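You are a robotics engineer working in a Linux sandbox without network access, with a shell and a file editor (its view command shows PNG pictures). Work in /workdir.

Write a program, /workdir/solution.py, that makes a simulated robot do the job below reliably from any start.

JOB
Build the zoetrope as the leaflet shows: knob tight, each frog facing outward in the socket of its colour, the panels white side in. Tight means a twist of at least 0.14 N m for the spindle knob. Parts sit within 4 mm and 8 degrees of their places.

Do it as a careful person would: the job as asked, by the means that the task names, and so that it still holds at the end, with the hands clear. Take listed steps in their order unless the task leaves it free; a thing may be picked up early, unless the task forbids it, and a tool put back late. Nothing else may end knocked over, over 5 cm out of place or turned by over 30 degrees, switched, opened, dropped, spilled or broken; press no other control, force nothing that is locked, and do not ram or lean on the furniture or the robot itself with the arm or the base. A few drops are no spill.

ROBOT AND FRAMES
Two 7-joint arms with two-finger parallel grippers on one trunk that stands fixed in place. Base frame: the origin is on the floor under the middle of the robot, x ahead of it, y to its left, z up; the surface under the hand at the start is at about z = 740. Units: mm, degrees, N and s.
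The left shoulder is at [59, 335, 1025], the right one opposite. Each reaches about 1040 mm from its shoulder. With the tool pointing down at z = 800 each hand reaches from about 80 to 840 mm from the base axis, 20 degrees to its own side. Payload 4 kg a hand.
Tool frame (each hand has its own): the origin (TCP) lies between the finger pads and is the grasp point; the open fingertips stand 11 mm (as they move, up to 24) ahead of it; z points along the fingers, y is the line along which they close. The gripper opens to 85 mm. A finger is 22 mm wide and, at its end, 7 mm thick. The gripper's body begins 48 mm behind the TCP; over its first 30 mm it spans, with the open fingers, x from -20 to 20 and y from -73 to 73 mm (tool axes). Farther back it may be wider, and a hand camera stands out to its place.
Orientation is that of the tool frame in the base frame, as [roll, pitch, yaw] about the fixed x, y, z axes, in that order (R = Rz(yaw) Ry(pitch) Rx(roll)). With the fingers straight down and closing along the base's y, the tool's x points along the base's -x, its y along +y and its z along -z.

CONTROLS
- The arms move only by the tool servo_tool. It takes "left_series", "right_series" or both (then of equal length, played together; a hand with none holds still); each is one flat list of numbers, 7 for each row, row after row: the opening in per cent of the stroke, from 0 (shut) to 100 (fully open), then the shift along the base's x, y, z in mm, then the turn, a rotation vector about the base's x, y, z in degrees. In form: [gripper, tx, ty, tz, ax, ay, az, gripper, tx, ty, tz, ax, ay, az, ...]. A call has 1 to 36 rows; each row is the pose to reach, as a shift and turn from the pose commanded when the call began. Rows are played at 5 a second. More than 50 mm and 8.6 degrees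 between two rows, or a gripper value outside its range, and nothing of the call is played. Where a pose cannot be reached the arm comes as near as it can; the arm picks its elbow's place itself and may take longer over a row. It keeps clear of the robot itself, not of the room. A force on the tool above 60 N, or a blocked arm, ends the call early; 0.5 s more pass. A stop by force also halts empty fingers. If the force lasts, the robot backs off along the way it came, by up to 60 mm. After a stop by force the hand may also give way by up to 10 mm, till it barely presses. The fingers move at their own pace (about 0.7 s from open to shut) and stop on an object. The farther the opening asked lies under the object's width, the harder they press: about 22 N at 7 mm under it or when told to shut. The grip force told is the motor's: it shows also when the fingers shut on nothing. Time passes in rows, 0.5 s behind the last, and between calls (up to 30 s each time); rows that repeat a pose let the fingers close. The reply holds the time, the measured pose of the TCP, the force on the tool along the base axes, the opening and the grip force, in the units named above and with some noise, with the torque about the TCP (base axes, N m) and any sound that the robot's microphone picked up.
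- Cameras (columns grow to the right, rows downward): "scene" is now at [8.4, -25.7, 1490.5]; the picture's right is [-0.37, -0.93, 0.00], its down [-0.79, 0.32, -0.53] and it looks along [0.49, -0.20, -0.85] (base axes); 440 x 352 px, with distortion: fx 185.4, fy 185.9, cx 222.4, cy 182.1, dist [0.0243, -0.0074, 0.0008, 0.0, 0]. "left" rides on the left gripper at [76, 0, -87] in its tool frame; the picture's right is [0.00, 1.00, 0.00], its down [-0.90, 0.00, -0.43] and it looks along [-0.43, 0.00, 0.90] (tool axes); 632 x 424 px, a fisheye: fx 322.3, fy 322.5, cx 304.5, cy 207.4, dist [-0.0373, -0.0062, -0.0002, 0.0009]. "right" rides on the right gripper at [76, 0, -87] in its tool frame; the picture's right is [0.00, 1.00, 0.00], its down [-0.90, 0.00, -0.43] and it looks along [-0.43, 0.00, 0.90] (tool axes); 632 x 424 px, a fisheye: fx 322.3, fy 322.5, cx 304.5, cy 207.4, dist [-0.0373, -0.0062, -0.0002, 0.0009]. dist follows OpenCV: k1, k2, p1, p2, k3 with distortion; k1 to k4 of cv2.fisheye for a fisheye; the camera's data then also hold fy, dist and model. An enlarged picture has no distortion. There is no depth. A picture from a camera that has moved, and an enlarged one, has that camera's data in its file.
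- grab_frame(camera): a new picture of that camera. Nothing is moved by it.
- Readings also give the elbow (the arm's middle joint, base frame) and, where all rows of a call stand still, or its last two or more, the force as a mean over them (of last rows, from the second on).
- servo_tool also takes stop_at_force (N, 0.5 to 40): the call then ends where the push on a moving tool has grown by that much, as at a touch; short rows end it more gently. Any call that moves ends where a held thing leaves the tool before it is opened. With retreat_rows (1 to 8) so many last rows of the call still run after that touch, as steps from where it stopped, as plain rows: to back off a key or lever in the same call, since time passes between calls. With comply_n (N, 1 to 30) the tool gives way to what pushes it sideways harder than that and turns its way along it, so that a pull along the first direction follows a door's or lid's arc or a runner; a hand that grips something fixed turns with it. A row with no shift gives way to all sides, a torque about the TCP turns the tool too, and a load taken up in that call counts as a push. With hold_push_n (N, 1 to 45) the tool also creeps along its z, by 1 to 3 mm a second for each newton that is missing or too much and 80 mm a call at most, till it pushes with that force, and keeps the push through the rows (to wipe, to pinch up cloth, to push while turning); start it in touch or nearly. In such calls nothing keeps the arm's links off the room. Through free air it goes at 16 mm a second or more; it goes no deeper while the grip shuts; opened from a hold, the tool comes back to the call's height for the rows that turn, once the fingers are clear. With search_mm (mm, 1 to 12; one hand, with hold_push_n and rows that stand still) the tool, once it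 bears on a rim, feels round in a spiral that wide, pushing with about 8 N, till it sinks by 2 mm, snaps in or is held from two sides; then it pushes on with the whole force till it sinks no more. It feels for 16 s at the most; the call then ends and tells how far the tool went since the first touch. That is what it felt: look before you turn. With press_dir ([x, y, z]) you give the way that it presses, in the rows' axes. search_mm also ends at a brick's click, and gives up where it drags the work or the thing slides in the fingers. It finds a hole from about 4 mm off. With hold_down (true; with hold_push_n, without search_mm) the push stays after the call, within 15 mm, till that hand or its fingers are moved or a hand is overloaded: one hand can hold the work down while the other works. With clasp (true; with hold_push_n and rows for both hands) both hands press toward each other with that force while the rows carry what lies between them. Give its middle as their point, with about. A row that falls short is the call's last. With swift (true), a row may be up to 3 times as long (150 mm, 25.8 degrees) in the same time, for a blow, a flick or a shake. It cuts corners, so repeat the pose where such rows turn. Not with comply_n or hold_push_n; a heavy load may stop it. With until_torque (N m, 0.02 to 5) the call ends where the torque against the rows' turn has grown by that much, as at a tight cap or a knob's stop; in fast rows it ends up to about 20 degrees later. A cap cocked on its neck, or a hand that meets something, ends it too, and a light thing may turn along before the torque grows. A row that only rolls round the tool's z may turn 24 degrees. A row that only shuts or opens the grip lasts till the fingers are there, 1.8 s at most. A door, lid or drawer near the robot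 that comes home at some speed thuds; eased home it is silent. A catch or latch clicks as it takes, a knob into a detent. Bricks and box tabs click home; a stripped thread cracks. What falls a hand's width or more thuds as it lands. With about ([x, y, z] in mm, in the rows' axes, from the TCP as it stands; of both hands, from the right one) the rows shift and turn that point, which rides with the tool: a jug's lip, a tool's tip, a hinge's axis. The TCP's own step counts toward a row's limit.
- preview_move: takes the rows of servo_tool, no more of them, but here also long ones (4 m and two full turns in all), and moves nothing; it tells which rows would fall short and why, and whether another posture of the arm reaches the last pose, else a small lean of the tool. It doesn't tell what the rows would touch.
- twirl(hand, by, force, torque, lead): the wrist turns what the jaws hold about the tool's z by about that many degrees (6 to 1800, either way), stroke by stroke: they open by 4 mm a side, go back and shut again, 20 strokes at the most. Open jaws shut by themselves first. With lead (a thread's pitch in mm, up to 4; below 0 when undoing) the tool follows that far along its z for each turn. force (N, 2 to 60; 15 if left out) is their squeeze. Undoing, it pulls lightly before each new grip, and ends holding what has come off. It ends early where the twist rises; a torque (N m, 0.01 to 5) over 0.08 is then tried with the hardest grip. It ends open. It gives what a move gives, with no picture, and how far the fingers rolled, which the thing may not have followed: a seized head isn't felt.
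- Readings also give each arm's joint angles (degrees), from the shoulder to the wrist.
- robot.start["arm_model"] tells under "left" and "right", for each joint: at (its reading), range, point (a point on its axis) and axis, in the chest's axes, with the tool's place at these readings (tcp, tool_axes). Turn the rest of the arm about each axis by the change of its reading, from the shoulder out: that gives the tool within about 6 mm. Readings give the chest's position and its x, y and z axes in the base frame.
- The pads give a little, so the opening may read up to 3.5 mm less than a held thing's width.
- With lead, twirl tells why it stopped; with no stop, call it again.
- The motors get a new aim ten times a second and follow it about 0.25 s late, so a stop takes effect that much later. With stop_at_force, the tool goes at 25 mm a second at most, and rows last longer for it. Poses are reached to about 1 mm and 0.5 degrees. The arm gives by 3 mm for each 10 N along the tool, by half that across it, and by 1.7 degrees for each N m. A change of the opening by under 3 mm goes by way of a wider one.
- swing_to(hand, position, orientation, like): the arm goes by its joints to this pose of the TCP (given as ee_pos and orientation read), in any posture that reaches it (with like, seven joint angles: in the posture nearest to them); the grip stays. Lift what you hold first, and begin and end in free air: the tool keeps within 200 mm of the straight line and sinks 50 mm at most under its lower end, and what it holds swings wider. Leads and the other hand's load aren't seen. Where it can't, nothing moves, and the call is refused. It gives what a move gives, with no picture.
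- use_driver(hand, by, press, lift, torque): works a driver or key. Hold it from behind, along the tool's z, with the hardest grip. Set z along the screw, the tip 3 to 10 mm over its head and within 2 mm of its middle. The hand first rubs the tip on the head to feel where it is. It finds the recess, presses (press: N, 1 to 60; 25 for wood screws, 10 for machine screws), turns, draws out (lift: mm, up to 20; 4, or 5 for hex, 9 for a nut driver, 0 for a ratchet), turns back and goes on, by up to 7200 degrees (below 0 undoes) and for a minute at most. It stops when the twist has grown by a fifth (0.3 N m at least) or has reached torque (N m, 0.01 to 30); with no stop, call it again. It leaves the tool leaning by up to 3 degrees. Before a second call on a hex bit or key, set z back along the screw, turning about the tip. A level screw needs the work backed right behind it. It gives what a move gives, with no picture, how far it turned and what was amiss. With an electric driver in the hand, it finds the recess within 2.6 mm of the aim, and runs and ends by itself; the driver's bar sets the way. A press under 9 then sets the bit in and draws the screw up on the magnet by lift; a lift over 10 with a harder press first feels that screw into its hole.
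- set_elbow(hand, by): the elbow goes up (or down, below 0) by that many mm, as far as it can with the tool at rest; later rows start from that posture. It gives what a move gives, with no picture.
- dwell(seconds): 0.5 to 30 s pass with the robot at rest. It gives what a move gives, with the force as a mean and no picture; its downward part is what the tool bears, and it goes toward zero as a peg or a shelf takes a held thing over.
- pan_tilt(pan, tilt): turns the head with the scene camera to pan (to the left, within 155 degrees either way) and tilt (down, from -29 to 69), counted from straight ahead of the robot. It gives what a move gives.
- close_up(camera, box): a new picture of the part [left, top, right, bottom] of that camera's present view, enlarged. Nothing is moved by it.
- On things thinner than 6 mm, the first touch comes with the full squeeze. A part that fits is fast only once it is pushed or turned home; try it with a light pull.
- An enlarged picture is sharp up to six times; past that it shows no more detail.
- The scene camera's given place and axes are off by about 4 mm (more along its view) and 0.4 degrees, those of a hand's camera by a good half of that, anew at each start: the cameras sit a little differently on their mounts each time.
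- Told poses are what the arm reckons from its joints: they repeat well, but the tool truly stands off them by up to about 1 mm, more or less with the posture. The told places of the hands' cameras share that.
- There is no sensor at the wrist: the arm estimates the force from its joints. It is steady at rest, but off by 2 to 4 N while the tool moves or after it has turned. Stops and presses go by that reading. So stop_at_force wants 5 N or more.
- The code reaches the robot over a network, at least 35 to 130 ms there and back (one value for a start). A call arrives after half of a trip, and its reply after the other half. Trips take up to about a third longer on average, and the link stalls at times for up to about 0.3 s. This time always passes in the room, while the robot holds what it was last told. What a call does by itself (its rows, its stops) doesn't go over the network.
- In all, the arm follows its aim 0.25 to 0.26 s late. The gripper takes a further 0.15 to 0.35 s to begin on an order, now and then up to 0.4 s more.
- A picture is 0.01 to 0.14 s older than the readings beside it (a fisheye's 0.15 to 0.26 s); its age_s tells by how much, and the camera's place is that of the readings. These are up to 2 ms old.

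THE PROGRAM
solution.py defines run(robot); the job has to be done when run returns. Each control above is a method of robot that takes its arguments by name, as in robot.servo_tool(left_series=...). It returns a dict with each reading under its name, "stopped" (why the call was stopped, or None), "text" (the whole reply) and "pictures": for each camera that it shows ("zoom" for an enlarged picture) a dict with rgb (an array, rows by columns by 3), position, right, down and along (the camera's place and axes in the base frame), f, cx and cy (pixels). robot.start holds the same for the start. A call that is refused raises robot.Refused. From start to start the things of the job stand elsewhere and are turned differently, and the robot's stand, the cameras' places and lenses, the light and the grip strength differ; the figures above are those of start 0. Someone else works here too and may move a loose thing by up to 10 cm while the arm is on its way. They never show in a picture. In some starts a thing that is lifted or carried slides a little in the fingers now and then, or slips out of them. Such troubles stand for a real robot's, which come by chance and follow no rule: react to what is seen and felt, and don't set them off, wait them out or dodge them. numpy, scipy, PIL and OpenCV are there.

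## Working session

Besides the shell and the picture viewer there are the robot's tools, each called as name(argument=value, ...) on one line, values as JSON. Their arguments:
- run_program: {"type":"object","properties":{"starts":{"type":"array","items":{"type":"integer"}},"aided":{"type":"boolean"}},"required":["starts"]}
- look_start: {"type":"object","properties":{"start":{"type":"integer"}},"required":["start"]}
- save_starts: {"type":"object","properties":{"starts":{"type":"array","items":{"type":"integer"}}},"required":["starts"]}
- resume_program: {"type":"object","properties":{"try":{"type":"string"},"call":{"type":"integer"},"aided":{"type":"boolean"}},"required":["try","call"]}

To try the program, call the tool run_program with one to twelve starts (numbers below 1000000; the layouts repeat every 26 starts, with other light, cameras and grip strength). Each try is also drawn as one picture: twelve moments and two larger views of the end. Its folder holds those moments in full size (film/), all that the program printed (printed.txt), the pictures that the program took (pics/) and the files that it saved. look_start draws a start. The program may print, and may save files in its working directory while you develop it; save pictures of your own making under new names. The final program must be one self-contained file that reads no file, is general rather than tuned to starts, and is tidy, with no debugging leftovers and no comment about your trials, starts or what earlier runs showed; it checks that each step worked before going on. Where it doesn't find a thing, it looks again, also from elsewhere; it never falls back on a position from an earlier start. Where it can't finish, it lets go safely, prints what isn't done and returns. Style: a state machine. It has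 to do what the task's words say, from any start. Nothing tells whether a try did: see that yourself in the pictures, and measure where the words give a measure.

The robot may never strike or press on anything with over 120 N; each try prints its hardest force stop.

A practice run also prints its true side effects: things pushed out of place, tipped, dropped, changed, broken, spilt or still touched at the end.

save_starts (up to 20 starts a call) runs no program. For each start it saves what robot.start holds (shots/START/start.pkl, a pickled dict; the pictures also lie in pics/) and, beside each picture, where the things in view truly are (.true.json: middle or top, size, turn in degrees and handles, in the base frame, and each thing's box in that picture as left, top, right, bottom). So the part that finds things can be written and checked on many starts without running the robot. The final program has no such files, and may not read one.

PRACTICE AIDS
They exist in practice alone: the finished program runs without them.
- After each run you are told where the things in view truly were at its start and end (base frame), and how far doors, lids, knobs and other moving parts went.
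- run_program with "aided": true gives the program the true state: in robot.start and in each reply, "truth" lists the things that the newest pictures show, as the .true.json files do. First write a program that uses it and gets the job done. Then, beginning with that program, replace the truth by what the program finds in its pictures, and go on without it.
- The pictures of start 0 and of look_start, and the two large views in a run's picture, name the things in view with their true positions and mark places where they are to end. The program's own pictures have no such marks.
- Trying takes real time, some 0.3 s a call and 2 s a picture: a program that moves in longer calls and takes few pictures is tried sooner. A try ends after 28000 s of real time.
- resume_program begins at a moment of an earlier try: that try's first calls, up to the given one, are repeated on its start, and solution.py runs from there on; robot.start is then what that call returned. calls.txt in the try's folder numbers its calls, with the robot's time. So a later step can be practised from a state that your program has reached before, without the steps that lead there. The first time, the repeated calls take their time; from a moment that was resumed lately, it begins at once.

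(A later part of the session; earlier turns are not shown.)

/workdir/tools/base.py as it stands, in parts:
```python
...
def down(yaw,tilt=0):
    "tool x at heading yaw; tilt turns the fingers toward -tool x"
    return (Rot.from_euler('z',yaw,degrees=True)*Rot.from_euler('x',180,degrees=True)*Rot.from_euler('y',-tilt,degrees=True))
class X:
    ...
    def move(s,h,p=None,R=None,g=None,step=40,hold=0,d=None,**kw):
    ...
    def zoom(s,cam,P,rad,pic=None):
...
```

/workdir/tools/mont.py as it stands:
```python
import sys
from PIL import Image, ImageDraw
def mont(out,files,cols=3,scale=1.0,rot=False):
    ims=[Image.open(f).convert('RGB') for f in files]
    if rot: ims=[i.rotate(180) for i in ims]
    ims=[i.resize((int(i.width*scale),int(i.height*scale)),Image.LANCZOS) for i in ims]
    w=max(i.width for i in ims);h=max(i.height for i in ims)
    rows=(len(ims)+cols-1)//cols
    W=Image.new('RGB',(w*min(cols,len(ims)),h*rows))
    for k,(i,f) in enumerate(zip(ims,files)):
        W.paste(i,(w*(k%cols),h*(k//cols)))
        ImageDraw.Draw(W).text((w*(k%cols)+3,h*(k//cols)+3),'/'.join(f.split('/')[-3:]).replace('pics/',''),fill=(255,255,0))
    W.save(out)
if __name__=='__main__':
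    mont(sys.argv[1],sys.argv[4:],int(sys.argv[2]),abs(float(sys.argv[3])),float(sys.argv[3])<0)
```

View /workdir/pics/a.png

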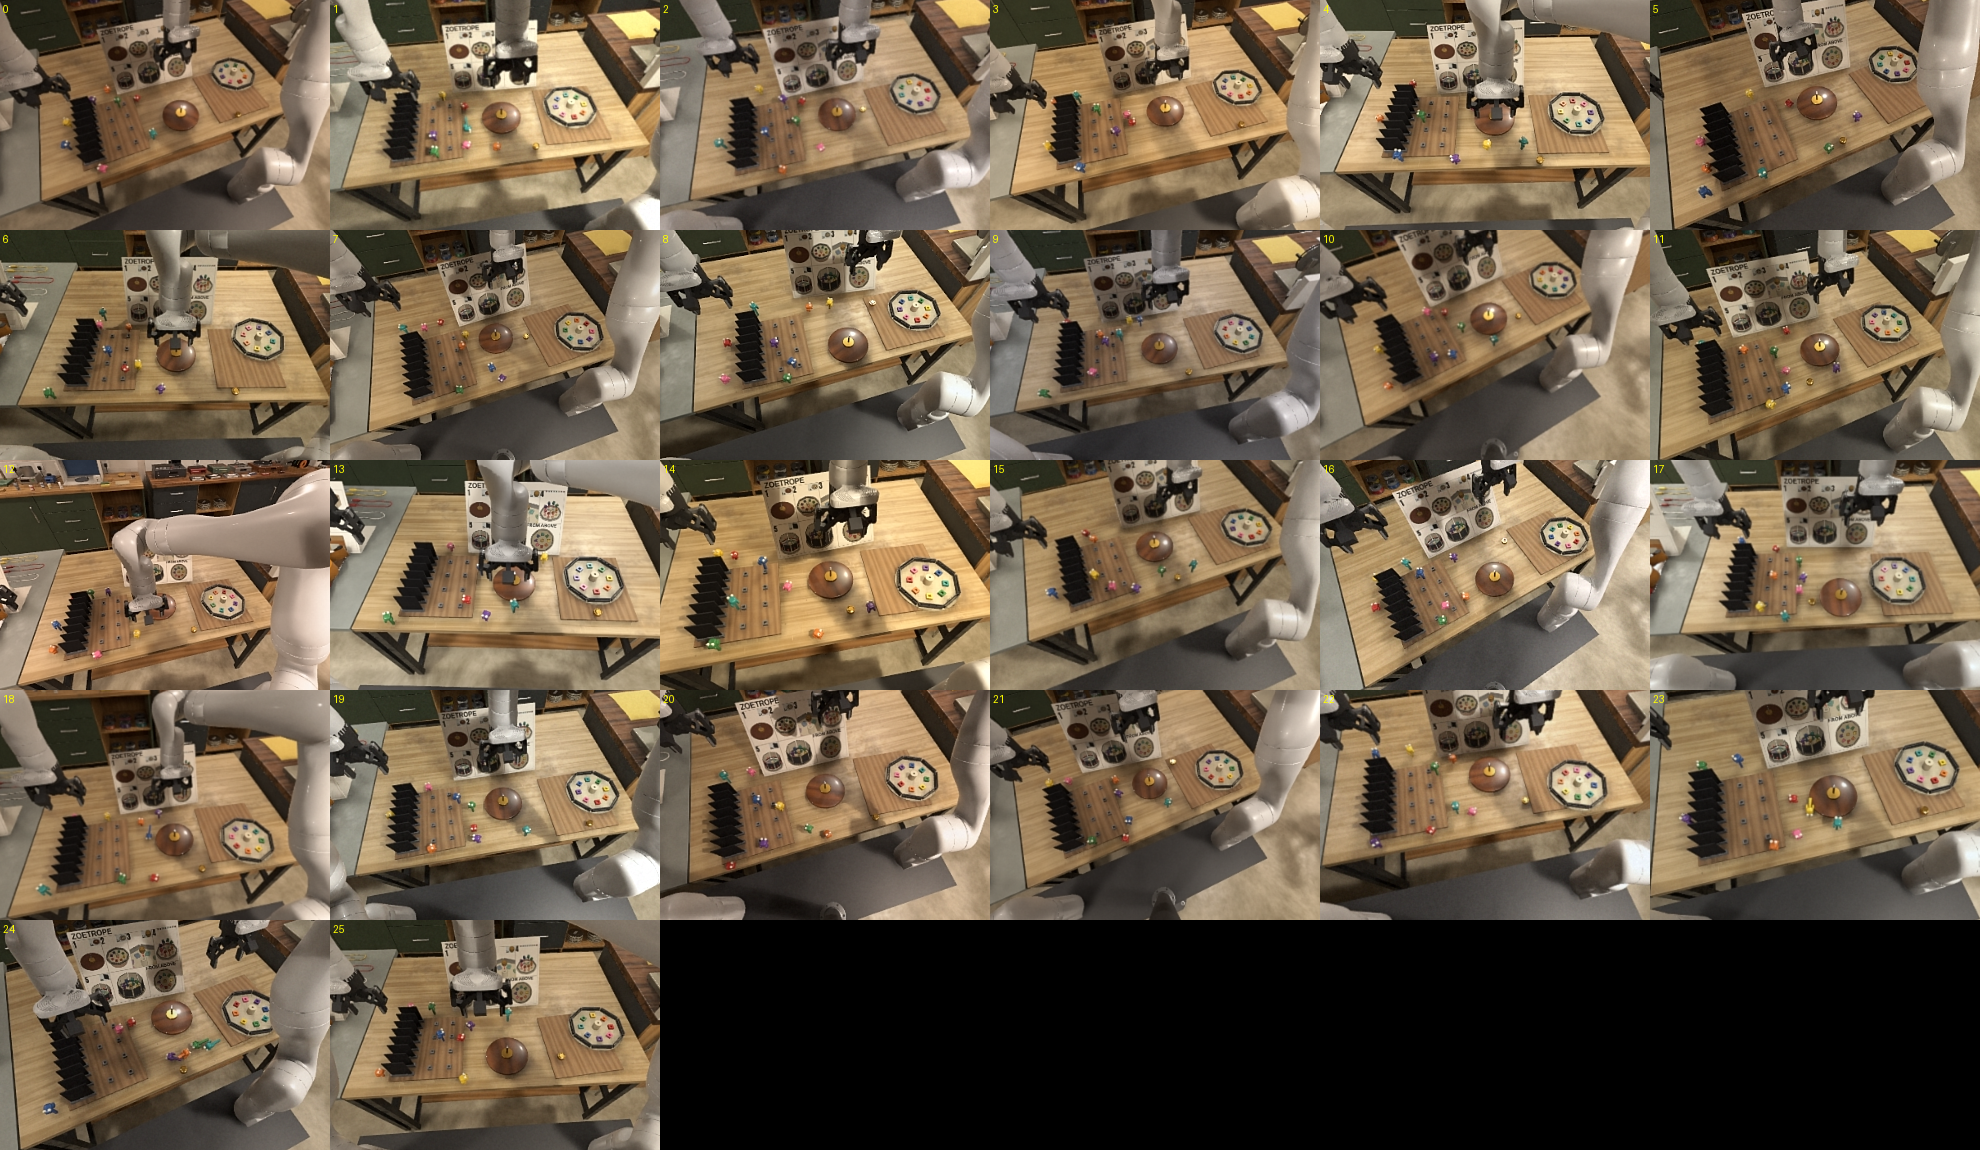

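View /workdir/pics/b.png

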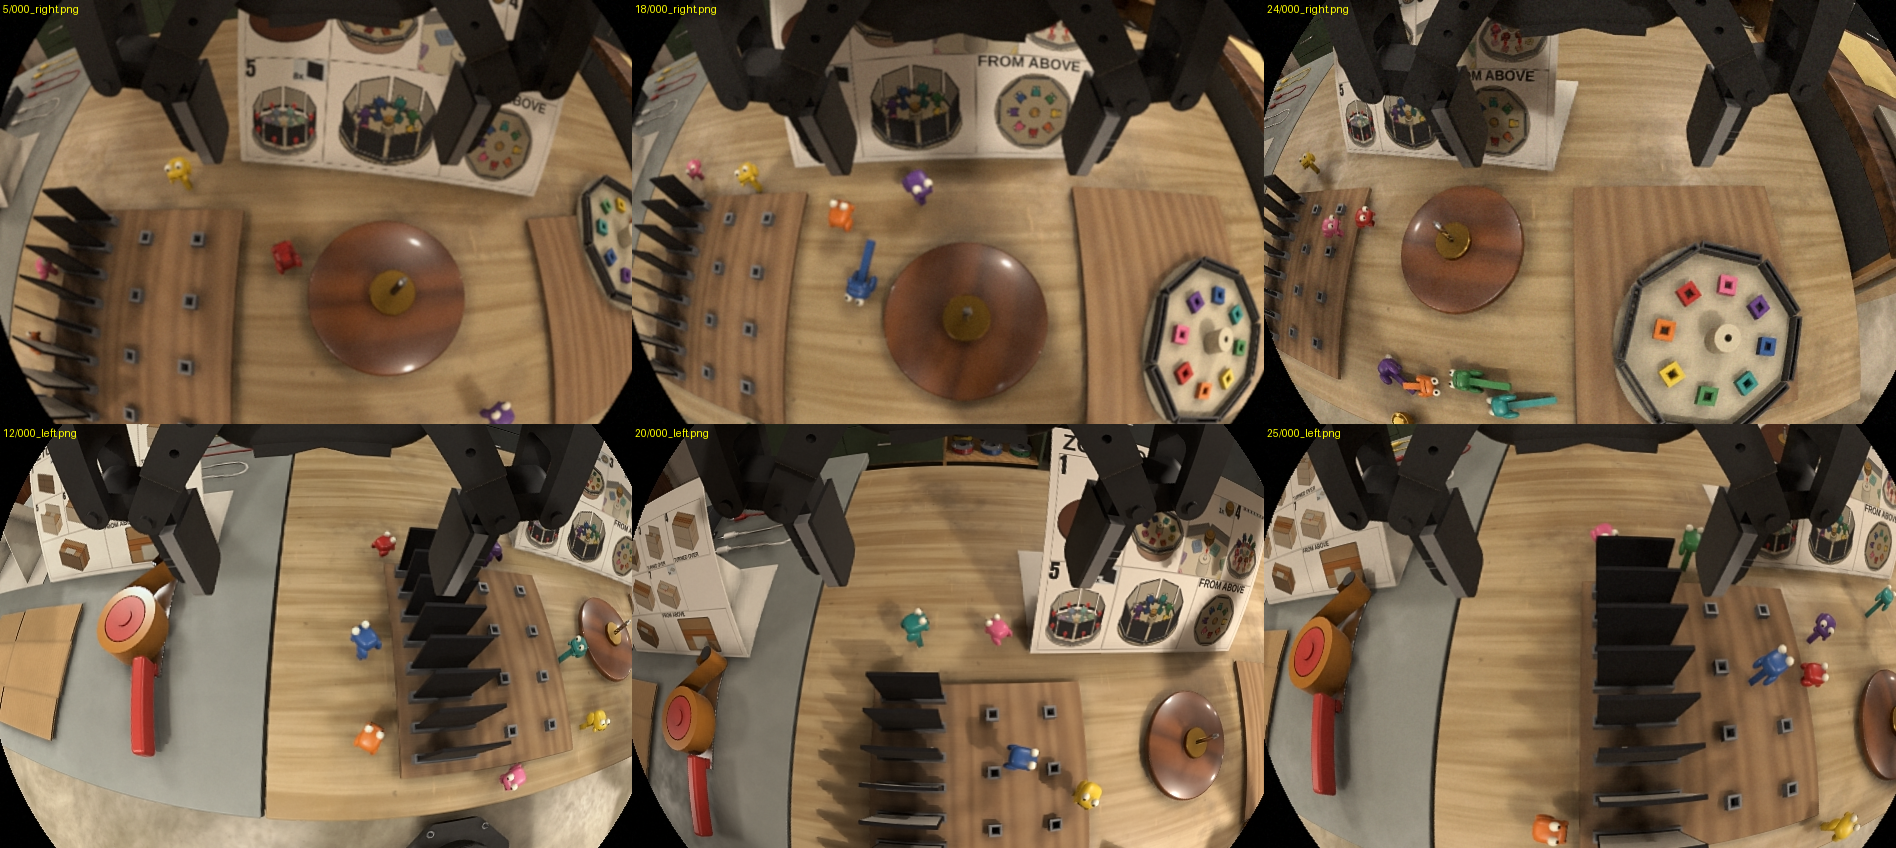

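```bash
cd /workdir; cat >> tools/base.py <<'E'
    def look(s,h,P,yaw,dist,tilt=0,ang=15,g=None):
        R=down(yaw,tilt);a=np.radians(ang)
        loc=np.array([76-dist*np.sin(a),0,-87+dist*np.cos(a)])
        s.move(h,np.array(P)-R.apply(loc),R,hold=2,g=g)
        return s.robot.grab_frame(camera=h)['pictures'][h]
E
cat tools/base.py > solution.py; cat >> solution.py <<'E'
def run(robot):
    x=X(robot)
    x.move('left',[330,450,1000])
    C=np.array([495,-567,760.])
    for yaw in (180,100,20,-60):
        pic=x.look('right',C,yaw,330)
        x.zoom('right',C,125,pic)
        x.zoom('right',C,80,pic)
    x.look('right',C,60,330)
    pic=x.look('right',C+[0,0,10],166,230,tilt=35,ang=20)
    x.zoom('right',C,100,pic)
    x.zoom('right',C+[0,0,15],35,pic)
    u=np.array([np.cos(np.radians(166)),np.sin(np.radians(166)),0])
    x.zoom('right',C+62*u,25,pic)
    x.zoom('right',C+105*u,55,pic)
    pic=x.look('right',C+62*u,166,170,tilt=0,ang=3)
    x.zoom('right',C+62*u,20,pic)
    pic=x.look('right',C+106*u,166,170,tilt=0,ang=3)
    x.zoom('right',C+106*u,50,pic)
    x.move('right',d=[0,0,100])
    F=np.array([406,-210,790.])
    for yaw,tilt in ((180,0),(90,0),(190,45)):
        pic=x.look('right',F,yaw,230,tilt=tilt,ang=20)
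        x.zoom('right',F-[0,0,20],100,pic)
        x.zoom('right',F,40,pic)
        x.zoom('right',F+[0,0,25],15,pic)
    x.move('right',d=[0,0,100])
    pic=x.look('right',[620,-390,750],180,300)
    for g in (100,50,30,0):
        x.move('right',g=g,hold=3)
        robot.grab_frame(camera='right')
        robot.close_up(camera='right',box=[200,220,410,420])
E
```

```text
(no output)
```

run_program(starts=[8])

```text
start 8: the program ran to its end; ended at 53 s after 62 calls; force stops 0; side effects: none; picture: runs/006_start8/film.png
truly, at the start (base frame, mm): zoetrope foot middle [406.0, -210.0, 781.0], turned -66.0 degrees; zoetrope platter middle [495.0, -567.0, 771.0], turned -104.0 degrees; hopping frog middle [552.0, 284.0, 761.0], turned 87.0 degrees; drum panel middle [351.0, 189.0, 801.0], turned -93.0 degrees; hopping frog middle [640.0, -94.0, 767.0], turned -5.0 degrees; drum panel middle [389.0, 187.0, 801.0], turned -93.0 degrees; hopping frog middle [630.0, -192.0, 773.0], turned 58.0 degrees; drum panel middle [427.0, 185.0, 801.0], turned -93.0 degrees; hopping frog middle [310.0, 65.0, 777.0], turned -27.0 degrees; drum panel middle [465.0, 183.0, 801.0], turned -93.0 degrees; hopping frog middle [687.0, 148.0, 779.0], turned 126.0 degrees; drum panel middle [503.0, 181.0, 801.0], turned -93.0 degrees; hopping frog middle [365.0, 35.0, 787.0], turned -50.0 degrees; drum panel middle [541.0, 179.0, 801.0], turned -93.0 degrees; hopping frog middle [478.0, 89.0, 781.0], turned 6.0 degrees; drum panel middle [579.0, 177.0, 801.0], turned -93.0 degrees
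truly, at the end (base frame, mm): zoetrope foot middle [406.0, -210.0, 781.0], turned -66.0 degrees; zoetrope platter middle [495.0, -567.0, 771.0], turned -104.0 degrees; hopping frog middle [552.0, 284.0, 761.0], turned 87.0 degrees; drum panel middle [351.0, 189.0, 801.0], turned -93.0 degrees; hopping frog middle [640.0, -94.0, 767.0], turned -5.0 degrees; drum panel middle [389.0, 187.0, 801.0], turned -93.0 degrees; hopping frog middle [630.0, -192.0, 773.0], turned 58.0 degrees; drum panel middle [427.0, 185.0, 801.0], turned -93.0 degrees; hopping frog middle [310.0, 65.0, 777.0], turned -27.0 degrees; drum panel middle [465.0, 183.0, 801.0], turned -93.0 degrees; hopping frog middle [687.0, 148.0, 779.0], turned 126.0 degrees; drum panel middle [503.0, 181.0, 801.0], turned -93.0 degrees; hopping frog middle [365.0, 35.0, 787.0], turned -50.0 degrees; drum panel middle [541.0, 179.0, 801.0], turned -93.0 degrees; hopping frog middle [478.0, 89.0, 781.0], turned 6.0 degrees; drum panel middle [579.0, 177.0, 801.0], turned -93.0 degrees
s; it has an f, cx and cy of its own
move 37.2 right [405.9, -207.8, 919.3] [-179.8, -0.2, 90.3] F [-3.8, -2.2, 2.9] T [0.06, -0.86, -0.02] w 85.1 0.1 q [61.0, 23.4, 56.2, 113.3, 156.2, -55.8, -82.8] {"right joints allow a turn about the tool's z of": [140.0, -280.0]}
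zoom right [175.  37. 434. 296.] 2.02 times; it has an f, cx and cy of its own
zoom right [248. 119. 360. 231.] 5.42 times; it has an f, cx and cy of its own
zoom right [281. 165. 328. 212.] 7.31 times; it has an f, cx and cy of its own
move 39.9 right [353.6, -217.6, 896.7] [168.6, 26.2, 143.1] F [-1.8, -0.6, 1.9] T [0.1, -0.38, 0.02] w 85.1 0.0 q [110.5, 20.1, 85.1, 144.9, 172.5, -11.5, -56.8] {'right hand out of reach, approached as far as the arm can': 'row 9 (row 9: joint 4 at its end (1 is at the shoulder); short by 7.0 mm and 7.0 degrees)', "right joints allow a turn about the tool's z of": [110.0, -230.0]}
zoom right [179.   0. 461. 280.] 1.69 times; it has an f, cx and cy of its own
zoom right [266.  98. 387. 218.] 4.90 times; it has an f, cx and cy of its own
zoom right [311. 161. 360. 210.] 7.31 times; it has an f, cx and cy of its own
move 41.5 right [353.2, -217.5, 996.6] [168.5, 26.1, 143.1] F [-2.1, -0.6, 1.1] T [-0.07, -0.37, -0.18] w 85.1 0.1 q [138.9, 27.0, 126.3, 132.3, 165.1, -38.9, -39.1] {"right joints allow a turn about the tool's z of": [60.0, -220.0]}
move 45.0 right [618.3, -390.7, 952.4] [-180.0, 0.1, 179.9] F [0.3, 0.4, 1.0] T [-0.11, 0.04, -0.15] w 85.1 0.1 q [17.2, 43.8, 48.0, 70.1, 148.4, -79.0, 28.1] {"right joints allow a turn about the tool's z of": [220.0, -160.0]}
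move 46.4 right [618.1, -390.5, 952.6] [-179.9, 0.1, 179.9] F [0.2, 0.5, 0.9] T [-0.1, 0.02, -0.18] w 85.1 0.0 q [17.3, 43.8, 48.0, 70.2, 148.4, -78.9, 28.0] {"right joints allow a turn about the tool's z of": [220.0, -160.0]}
move 48.6 right [618.1, -390.5, 952.6] [-179.9, 0.1, 179.9] F [0.0, 0.4, 0.8] T [-0.1, 0.0, -0.09] w 42.3 0.0 q [17.3, 43.8, 48.0, 70.2, 148.4, -78.9, 28.0] {"right joints allow a turn about the tool's z of": [220.0, -160.0]}
move 50.5 right [618.1, -390.5, 952.6] [-179.9, 0.1, 179.9] F [0.1, 0.5, 0.8] T [-0.09, -0.03, -0.09] w 25.2 0.0 q [17.3, 43.8, 48.0, 70.2, 148.4, -78.9, 28.0] {"right joints allow a turn about the tool's z of": [220.0, -160.0]}
move 52.5 right [618.1, -390.6, 952.6] [-179.9, 0.1, 179.9] F [0.1, 0.4, 0.6] T [-0.09, -0.04, -0.1] w 0.0 22.3 q [17.3, 43.8, 48.0, 70.2, 148.4, -78.9, 28.0] {"right joints allow a turn about the tool's z of": [220.0, -160.0]}
```

```bash
cd /workdir; grep move runs/006_start8/printed.txt | sed 's/F \[.* w /w /' | cut -c1-260 | head -12;  F=($(ls runs/006_start8/pics/*zoom.png)); echo ${#F[@]}; python3 tools/mont.py pics/a.png 4 0.75 ${F[@]:8:6} ${F[@]:20:3} ${F[@]:24:3}
```

```text
move 2.6 left [329.6, 450.3, 1000.6] [-179.8, 0.4, -179.9] w 85.1 0.1 q [-95.5, 22.5, -91.5, 112.6, 23.8, 69.4, 175.0] {"left joints allow a turn about the tool's z of": [50.0, -360.0]}
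move 5.2 right [485.6, -567.4, 991.9] [-180.0, 0.0, 179.8] w 85.1 0.1 q [-65.8, 46.8, -75.2, 80.2, 44.9, 86.2, 172.9] {"right joints allow a turn about the tool's z of": [360.0, -20.0]}
move 8.4 right [493.6, -557.5, 992.2] [-179.7, 0.1, 100.4] w 85.1 0.1 q [-58.3, 37.7, -55.6, 79.7, 31.1, 78.8, 102.7] {"right joints allow a turn about the tool's z of": [350.0, -100.0]}
move 11.8 right [503.8, -564.3, 991.6] [179.8, -0.2, 20.0] w 85.1 0.1 q [-48.2, 32.8, -34.9, 78.0, 18.8, 74.7, 32.8] {"right joints allow a turn about the tool's z of": [270.0, -170.0]}
move 15.2 right [499.2, -574.5, 991.8] [-179.9, 0.0, -60.0] w 85.1 0.1 q [-38.5, 29.7, -15.1, 78.0, 7.6, 73.2, -36.9] {"right joints allow a turn about the tool's z of": [190.0, -250.0]}
move 19.6 right [499.9, -558.9, 991.6] [179.9, 0.2, 59.9] w 85.1 0.0 q [-53.1, 34.7, -44.8, 78.8, 24.7, 76.3, 67.5] {"right joints allow a turn about the tool's z of": [270.0, -130.0]}
move 24.1 right [421.6, -548.9, 874.3] [180.0, 34.9, 165.9] w 85.1 0.1 q [-85.6, 32.9, -57.8, 137.2, 127.9, 16.0, 81.3] {"right joints allow a turn about the tool's z of": [290.0, -140.0]}
move 27.9 right [499.4, -567.7, 843.0] [179.8, 0.0, 166.3] w 85.1 0.1 q [-7.2, 41.5, 35.0, 93.0, 152.0, -54.6, 38.4] {"right joints allow a turn about the tool's z of": [240.0, -150.0]}
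move 29.4 right [457.5, -557.8, 842.9] [-179.7, 0.1, 165.8] w 85.1 0.0 q [-6.2, 37.3, 35.9, 101.9, 152.5, -49.6, 40.5] {"right joints allow a turn about the tool's z of": [250.0, -150.0]}
move 30.8 right [457.5, -557.7, 943.2] [-179.7, 0.2, 165.8] w 85.1 0.0 q [-2.5, 29.1, 41.1, 94.4, 159.4, -64.1, 34.8] {"right joints allow a turn about the tool's z of": [250.0, -150.0]}
move 33.5 right [403.1, -209.7, 918.4] [179.7, -0.1, 179.8] w 85.1 0.0 q [45.2, 18.1, 33.4, 113.7, 167.0, -51.8, -5.1] {"right joints allow a turn about the tool's z of": [230.0, -190.0]}
move 37.2 right [405.9, -207.8, 919.3] [-179.8, -0.2, 90.3] w 85.1 0.1 q [61.0, 23.4, 56.2, 113.3, 156.2, -55.8, -82.8] {"right joints allow a turn about the tool's z of": [140.0, -280.0]}
27
```

View /workdir/pics/a.png

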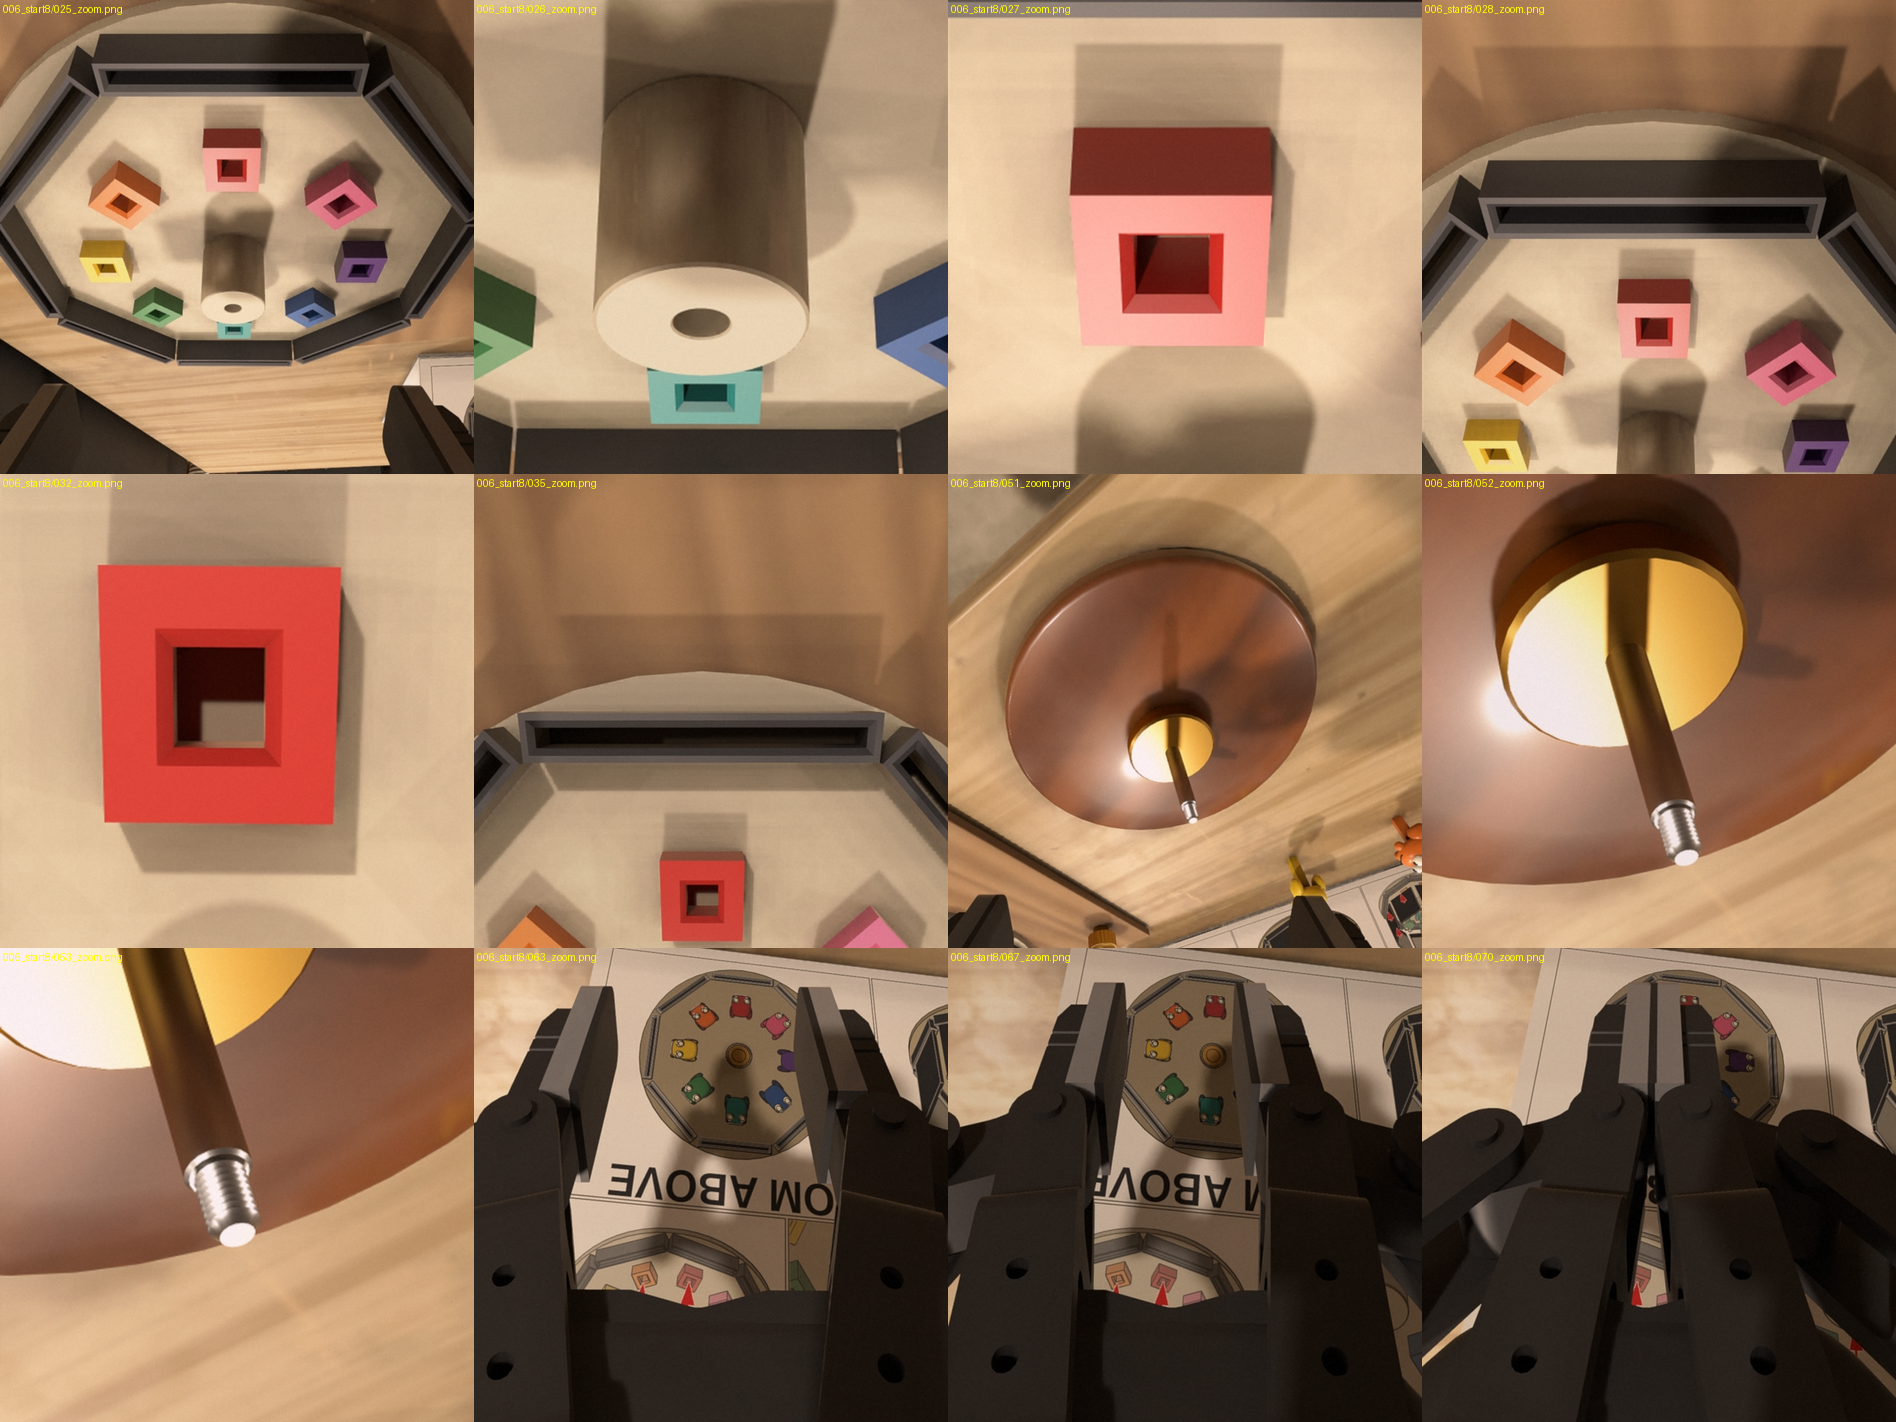

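```bash
cd /workdir; mkdir -p src; cat > src/10_geometry.py <<'E'
# --------------------------------------------------------------------------
# Frames, cameras and edge fitting
# --------------------------------------------------------------------------

EX, EY, UP = np.eye(3)


def unit(v):
    v = np.asarray(v, float)
    return v / (np.linalg.norm(v, axis=-1, keepdims=True) + 1e-12)


def norm(v):
    return float(np.linalg.norm(v))


def wrap(angle, period=360.0):
    return (angle + period / 2) % period - period / 2


def heading(v):
    return float(np.degrees(np.arctan2(v[1], v[0])))


def level(angle):
    """The level unit vector with this heading."""
    return np.array([np.cos(np.radians(angle)), np.sin(np.radians(angle)), 0.0])


def angle_between(a, b):
    return float(np.degrees(np.arccos(np.clip(unit(a) @ unit(b), -1, 1))))


def turn(vector):
    """The rotation matrix of a rotation vector in degrees."""
    return cv2.Rodrigues(np.radians(np.asarray(vector, float)))[0]


def turn_vector(matrix):
    return Rotation.from_matrix(matrix).as_rotvec(degrees=True)


class Pose:
    """A rigid transform: axes R (as columns) and origin p."""

    def __init__(self, R=None, p=(0, 0, 0)):
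        self.R = np.eye(3) if R is None else np.asarray(R, float)
        self.p = np.array(p, float)

    @staticmethod
    def upright(p, yaw=0.0):
        return Pose(turn(UP * yaw), p)

    def __matmul__(self, other):
        return Pose(self.R @ other.R, self.R @ other.p + self.p)

    def __call__(self, points):
        return np.asarray(points, float) @ self.R.T + self.p

    def inv(self):
        return Pose(self.R.T, -self.R.T @ self.p)

    def shifted(self, by):
        """Shifted in the parent's axes."""
        return Pose(self.R, self.p + by)

    def nudged(self, step):
        """Shifted by step[:3] and turned by step[3:] in its own axes."""
        return self @ Pose(turn(step[3:6]), step[:3])

    def gap(self, other):
        """Distance and angle to another pose."""
        return norm(self.p - other.p), norm(turn_vector(self.R.T @ other.R))

    @property
    def yaw(self):
        return heading(self.R[:, 0])

    @property
    def tilt(self):
        return angle_between(self.R[:, 2], UP)


def told_camera(picture):
    axes = np.stack([picture["right"], picture["down"], picture["along"]], 1)
    return Pose(Rotation.from_matrix(axes).as_matrix(), picture["position"])


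class View:
    """A picture together with the camera that took it."""

    def __init__(self, picture, mount_error=Pose()):
        self.rgb = np.ascontiguousarray(picture["rgb"][..., :3], np.uint8)
        self.told = told_camera(picture)
        self.pose = self.told @ mount_error
        self.focal = np.array([picture["f"], picture.get("fy", picture["f"])], float)
        self.centre = np.array([picture["cx"], picture["cy"]], float)
        self.model = picture.get("model")
        self.dist = np.asarray(picture.get("dist", np.zeros(5)), float)
        self.size = np.array(self.rgb.shape[1::-1])
        self.smooth = cv2.GaussianBlur(self.rgb.astype(np.float32), (0, 0), 0.8)

    def _spread(self, angle):
        """Distance from the picture's centre, over f, of a ray at this angle."""
        k = self.dist
        if self.model == "fisheye":
            a2 = angle * angle
            return angle * (1 + a2 * (k[0] + a2 * (k[1] + a2 * (k[2] + a2 * k[3]))))
        r = np.tan(np.minimum(angle, 1.1 if self.model else 1.55))
        return r * (1 + r * r * (k[0] + r * r * k[1]))

    def project(self, points):
        q = (np.asarray(points, float) - self.pose.p) @ self.pose.R
        side = np.hypot(q[..., 0], q[..., 1]) + 1e-9
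        scale = self._spread(np.arctan2(side, q[..., 2])) / side
        return q[..., :2] * scale[..., None] * self.focal + self.centre

    def rays(self, pixels):
        q = (np.asarray(pixels, float) - self.centre) / self.focal
        r = np.hypot(q[..., 0], q[..., 1]) + 1e-9
        if self.model:
            table = np.linspace(0, 1.4 if self.model == "fisheye" else 1.1, 600)
            angle = np.interp(r, self._spread(table), table)
        else:
            angle = np.arctan(r)
        local = np.concatenate([q * (np.sin(angle) / r)[..., None], np.cos(angle)[..., None]], -1)
        return local @ self.pose.R.T

    def on_level(self, pixels, z):
        """Where the rays of these pixels meet the level plane at height z."""
        rays = self.rays(pixels)
        return self.pose.p + rays * ((z - self.pose.p[2]) / rays[..., 2])[..., None]

    def scale(self, point):
        """Pixels per mm near a point."""
        side = unit(np.cross(np.asarray(point) - self.pose.p, self.pose.R[:, 1]))
        return norm(self.project(point + side) - self.project(point))

    def shows(self, pixels, margin=3):
        return np.all((pixels >= margin) & (pixels <= self.size - 1 - margin), -1)

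    def sample(self, pixels, image=None):
        image = self.smooth if image is None else image
        pixels = np.asarray(pixels, np.float32)
        count = pixels[..., 0].size
        padded = np.zeros((count // 1000 + 1, 1000, 2), np.float32)
        padded.reshape(-1, 2)[:count] = pixels.reshape(-1, 2)
        values = cv2.remap(image, padded, None, cv2.INTER_LINEAR, borderMode=cv2.BORDER_REPLICATE)
        return values.reshape((-1,) + image.shape[2:])[:count].reshape(pixels.shape[:-1] + image.shape[2:])


def segment(a, b, count, trim=0.12):
    """Points along a line and their tangents, as an array of n by 2 by 3."""
    a, b = np.asarray(a, float), np.asarray(b, float)
    points = a + np.linspace(trim, 1 - trim, count)[:, None] * (b - a)
    return np.stack([points, np.broadcast_to(unit(b - a), points.shape)], 1)


def rectangle(half_x, half_y, z, count_x, count_y):
    corners = [(half_x, -half_y, z), (half_x, half_y, z), (-half_x, half_y, z), (-half_x, -half_y, z)]
    return np.concatenate([segment(corners[i], corners[(i + 1) % 4], count_x if i % 2 else count_y)
                           for i in range(4)])


def arc(radius, z, count, middle=0.0, span=360.0):
    a = np.radians(middle + span * ((np.arange(count) + 0.5) / count - 0.5))
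    points = np.stack([radius * np.cos(a), radius * np.sin(a), np.full(count, float(z))], 1)
    return np.stack([points, np.stack([-np.sin(a), np.cos(a), 0 * a], 1)], 1)


def placed(pose, edges):
    return np.stack([pose(edges[:, 0]), edges[:, 1] @ pose.R.T], 1)


def find_edges(view, edges, reach, floor=2.5):
    """Looks across each model edge, up to reach pixels, for a step in colour.

    Returns the pixels found, the edges' normals and which edges were found.
    """
    at = view.project(edges[:, 0])
    along = unit(view.project(edges[:, 0] + 0.2 * edges[:, 1]) - at)
    normal = along[:, ::-1] * [1, -1]
    steps = np.arange(-np.ceil(reach) - 1.5, np.ceil(reach) + 1.75, 0.5)
    lanes = np.array([-2.0, -1.0, 0.0, 1.0, 2.0])
    grid = (at[:, None, None] + steps[None, :, None, None] * normal[:, None, None]
            + lanes[None, None, :, None] * along[:, None, None])
    profile = view.sample(grid).mean(2)
    slope = np.linalg.norm(profile[:, 2:] - profile[:, :-2], axis=2)
    inner, offsets = slope[:, 1:-1], steps[2:-2]
    peaks = (inner >= slope[:, :-2]) & (inner >= slope[:, 2:]) & (inner > floor)
    merit = peaks * np.sqrt(inner) * np.exp(-0.7 * (offsets / reach) ** 2)
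    rows, best = np.arange(len(at)), merit.argmax(1)
    before, peak, after = (slope[rows, best + i] for i in range(3))
    shift = offsets[best] + np.clip(0.25 * (after - before) / (2 * peak - before - after + 1e-6), -0.5, 0.5)
    found = (merit[rows, best] > 0) & view.shows(at, 3 + reach)
    return at + shift[:, None] * normal, normal, found


def solve(residuals, start, rounds=4, soft=None, prior=None):
    """Gauss-Newton fit. Residuals past soft count less; prior holds values near zero."""
    x = np.array(start, float)
    stiffness = np.zeros(len(x)) if prior is None else np.asarray(prior, float) ** 2
    for _ in range(rounds):
        r = residuals(x)
        J = np.stack([(residuals(x + 0.02 * e) - r) / 0.02 for e in np.eye(len(x))], 1)
        weight = np.ones(len(r)) if soft is None else 1 / (1 + (r / soft) ** 2) ** 1.5
        normal = J.T @ (J * weight[:, None]) + np.diag(stiffness + 1e-6)
        step = np.linalg.solve(normal, -J.T @ (r * weight) - stiffness * x)
        x += step
        if np.abs(step).max() < 0.003:
            break
    return x


def fit_edges(views, model, start, reaches, prior=None):
    """Fits the values x of model(x, view), a set of edges, to the views.

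    reaches are the search widths in mm, from coarse to fine. Returns the
    values and the share of the model's edges that lie on edges in the views.
    """
    x = np.array(start, float)
    share = 0.0
    for reach in reaches:
        matches, shown = [], 0
        for view in views:
            edges = model(x, view)
            scale = view.scale(edges[:, 0].mean(0))
            matches.append((view, scale) + find_edges(view, edges, max(2.0, reach * scale)))
            shown += view.shows(view.project(edges[:, 0]), 3 + reach * scale).sum()

        def residuals(values):
            return np.concatenate([
                ((view.project(model(values, view)[ok, 0]) - pixels[ok]) * normal[ok]).sum(1) / scale
                for view, scale, pixels, normal, ok in matches])

        if sum(match[4].sum() for match in matches) < 2 * len(x) + 2:
            return x, 0.0
        grain = 0.7 / min(match[1] for match in matches)
        x = solve(residuals, x, 4, max(grain, reach * 0.4), prior)
        share = float((np.abs(residuals(x)) < max(0.3, grain)).sum() / max(shown, 1))
    return x, share
E
cat > src/00_head.py <<'E'
"""Builds the zoetrope: platter on the spindle, knob tight, eight frogs, eight panels."""

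import itertools

import cv2
import numpy as np
from scipy.spatial.transform import Rotation
E
cat > tools/lib.py <<'E'
import glob,json,sys,os,pickle,time
for _f in sorted(glob.glob('/workdir/src/*.py')): exec(compile(open(_f).read(),_f,'exec'))
from PIL import Image
np.set_printoptions(precision=2,suppress=True,linewidth=170)
def loadpic(f):
    d=json.load(open(f[:-4]+'.json'));d['rgb']=np.array(Image.open(f).convert('RGB'));return d
def rundir(n): return glob.glob('/workdir/runs/%03d_*'%n)[0]
def zooms(n): return sorted(glob.glob(rundir(n)+'/pics/*zoom.png'),key=lambda f:int(os.path.basename(f).split('_')[0]))
def draw(view,pts,im=None,col=(0,255,0),r=1):
    im=view.rgb.copy() if im is None else im
    for u in view.project(np.asarray(pts).reshape(-1,3)):
        if np.abs(u).max()<5000: cv2.circle(im,tuple(int(v) for v in np.round(u*16)),int(16*r),col,-1,cv2.LINE_AA,4)
    return im
def sheet(out,ims,cols=3,scale=1.0,labels=None):
    ims=[cv2.resize(i if i.ndim==3 else np.dstack([i]*3),None,fx=scale,fy=scale,interpolation=cv2.INTER_AREA if scale<1 else cv2.INTER_CUBIC) for i in ims]
    h=max(i.shape[0] for i in ims);w=max(i.shape[1] for i in ims);cols=min(cols,len(ims))
    W=np.zeros((h*((len(ims)+cols-1)//cols),w*cols,3),np.uint8)
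    for k,i in enumerate(ims):
        W[h*(k//cols):h*(k//cols)+i.shape[0],w*(k%cols):w*(k%cols)+i.shape[1]]=i
        cv2.putText(W,str(labels[k] if labels else k),(w*(k%cols)+3,h*(k//cols)+13),0,0.45,(255,255,0),1,cv2.LINE_AA)
    Image.fromarray(W).save('/workdir/pics/'+out+'.png')
E
cat > tools/fit1.py <<'E'
from lib import *
Z=zooms(6)
V=[View(loadpic(f)) for f in Z[:14]]
# x: pos3,yaw, cam6, shape
def model(x,v):
    v.pose=v.told.nudged(x[3:9])
    rs,hx,hy,zs,rl,lx,ly,zl,rh,zh,rb=x[9:]
    P=Pose.upright([x[0],x[1],751],x[2]);E=[]
    for k in range(8):
        Q=P@Pose.upright([0,0,0],45*k)
        E.append(placed(Q@Pose(p=[rs,0,0]),rectangle(hx,hy,zs,5,5)))
        E.append(placed(Q@Pose(p=[rl,0,0]),rectangle(lx,ly,zl,2,10)))
    E.append(placed(P,arc(rh,zh,30)));E.append(placed(P,arc(rb,zh,20)))
    return np.concatenate(E)
x=[495,-567,-104,0,0,0,0,0,0,62,10.5,9.7,15,106,6,42,22,15,40,4.3]
sheet('a',[draw(v,model(np.array(x,float),v)[:,0],r=1.5) for v in (V[0],V[1],V[8],V[11],V[12],V[13])],3,0.9)
E
python3 tools/fit1.py
```

```text
(no output)
```

View /workdir/pics/a.png

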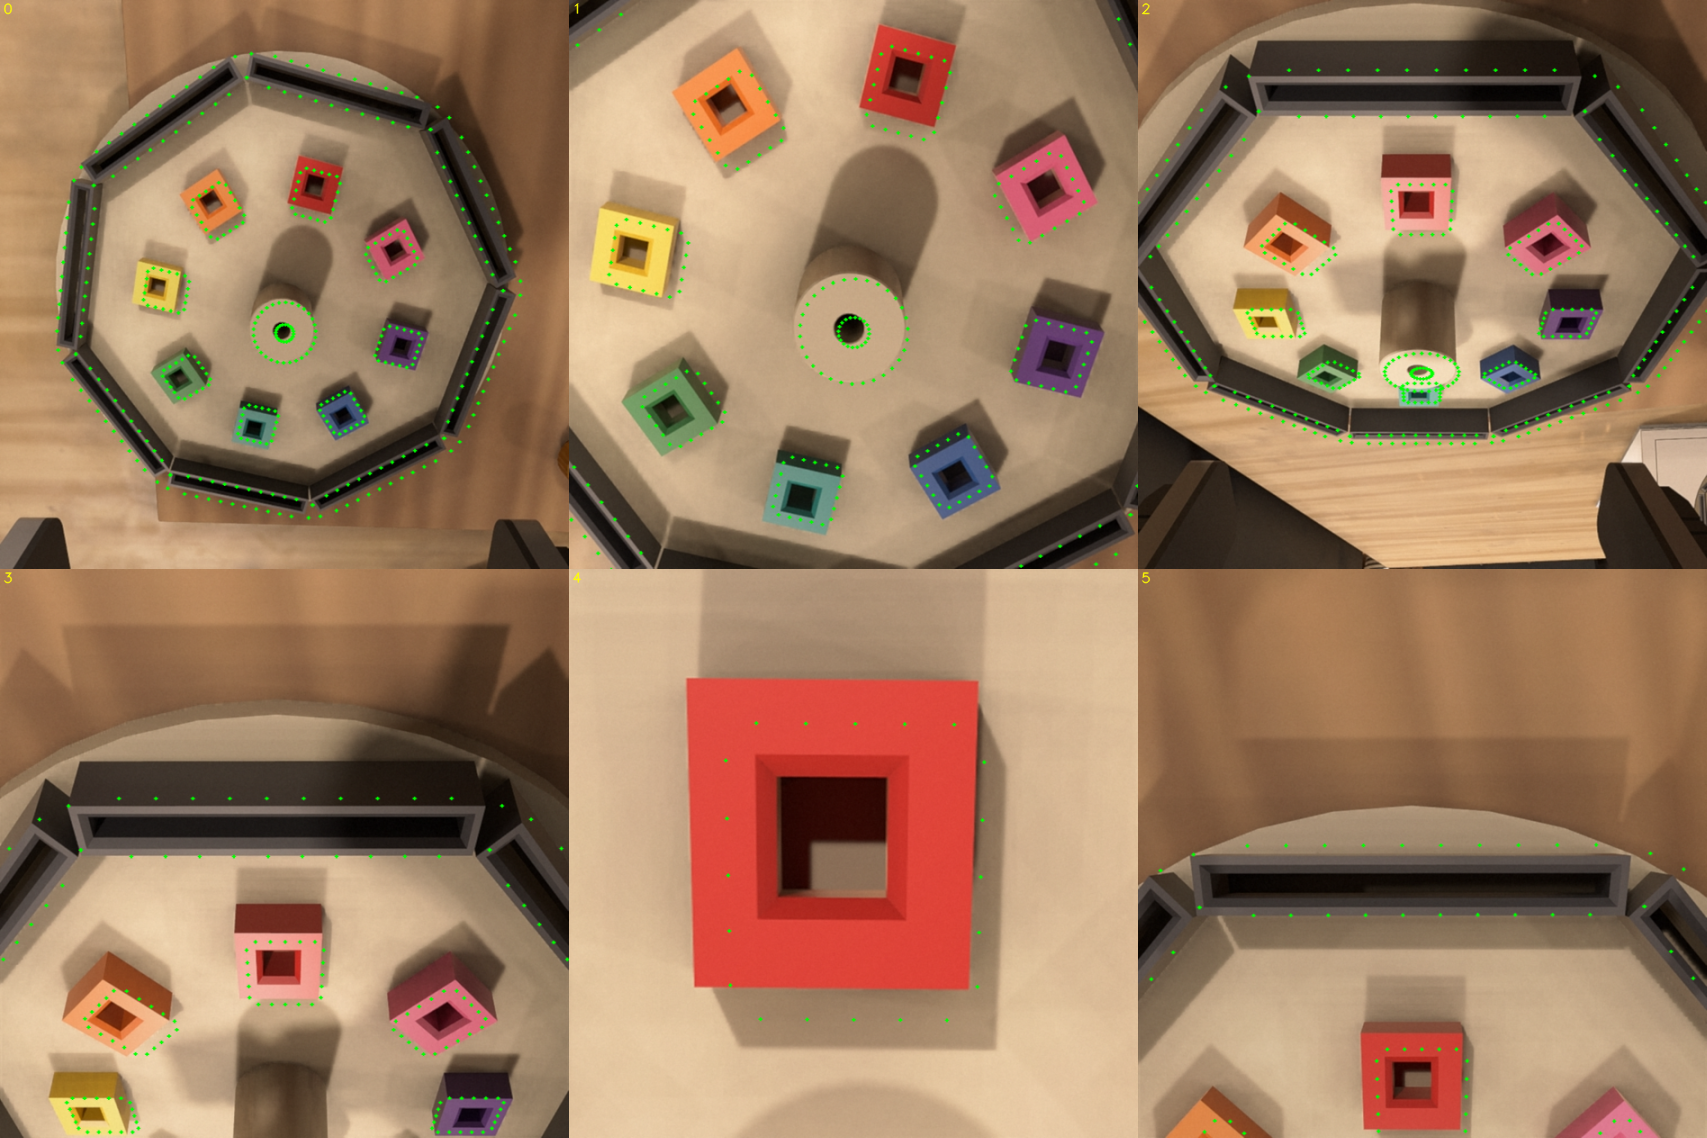

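```bash
cd /workdir; cat >> tools/fit1.py <<'E'
x=[495,-567,-104,0,0,0,0,0,0,64,10.8,10.8,15,105,5.5,42,21,15,40,4.3]
t=time.time()
x,s=fit_edges(V,model,x,[3,3,2,2,1,1,.5,.4])
print(x,s,time.time()-t)
# per-view residual pose
for v in V:
    E=model(x,v);P0=v.pose
    def m(y,v): v.pose=P0.shifted(y);return E
    y,s=fit_edges([v],m,[0,0,0],[1,.5,.4]);print(v.told.p,y,round(s,2))
    v.fixed=v.pose
# inner shapes
P=Pose.upright([x[0],x[1],751],x[2])
for name,y0,rad in (('mouth',[5.7,5.7,x[12]],x[9]),('throat',[4.2,4.2,x[12]-1.5],x[9]),('slotmouth',[3.8,40,x[16]],x[13]),('slotthroat',[2.3,38.4,x[16]-1.5],x[13])):
    def m(y,v): return np.concatenate([placed(P@Pose.upright([0,0,0],45*k)@Pose(p=[rad,0,0]),rectangle(y[0],y[1],y[2],5,5)) for k in (range(8) if 'mouth' in name else [6])])
    print(name,fit_edges(V if 'mouth' in name else V[10:],m,y0,[.6,.5,.3]))
sheet('a',[draw(v,model(np.array(x,float),v)[:,0],r=1.5) for v in (V[0],V[8],V[13])],3,0.9)
E
python3 tools/fit1.py
```

```text
[ 494.93 -568.44 -103.9     0.75    0.05   -3.45   -0.27   -0.12   -0.18   66.19   10.88   10.88   16.49  106.27    5.3    41.39   21.44   15.72   39.34    4.2 ] 0.9394218942189422 25.86434054374695
[ 410.3 -567.1 1079.3] [0.11 0.03 0.16] 0.94
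[ 410.3 -567.  1079.4] [ 0.02 -0.09 -0.16] 0.99
[ 480.8 -482.9 1079.4] [0.02 0.01 0.15] 0.95
[ 480.8 -482.9 1079.4] [-0.14  0.   -0.23] 0.95
[ 575.1 -538.1 1079.1] [0.06 0.03 0.07] 0.96
[ 575.1 -538.1 1079.1] [ 0.04  0.08 -0.22] 0.95
[ 537.5 -640.3 1079.3] [-0.14  0.03 -0.1 ] 0.95
[ 537.5 -640.3 1079.3] [-0.03 -0.03 -0.28] 0.95
[ 313.4 -521.7  903. ] [-0.03  0.01  0.05] 0.95
[ 313.4 -521.7  903. ] [-1.17  0.22  0.55] 0.97
[ 313.4 -521.7  903. ] [-0.11 -0.06  0.  ] 1.0
[ 313.4 -521.7  903. ] [ 0.   -0.04  0.01] 0.99
[ 426.3 -550.2  930.1] [-0.63  0.14 -0.54] 1.0
[ 384.6 -539.   930.1] [-0.27  0.41 -0.87] 0.9
mouth (array([ 5.75,  5.76, 16.58]), 0.9043531575720417)
throat (array([ 4.27,  4.22, 14.92]), 0.975)
slotmouth (array([ 3.67, 39.78, 21.77]), 0.8114663726571113)
slotthroat (array([ 2.2 , 38.27, 19.94]), 1.0)
```

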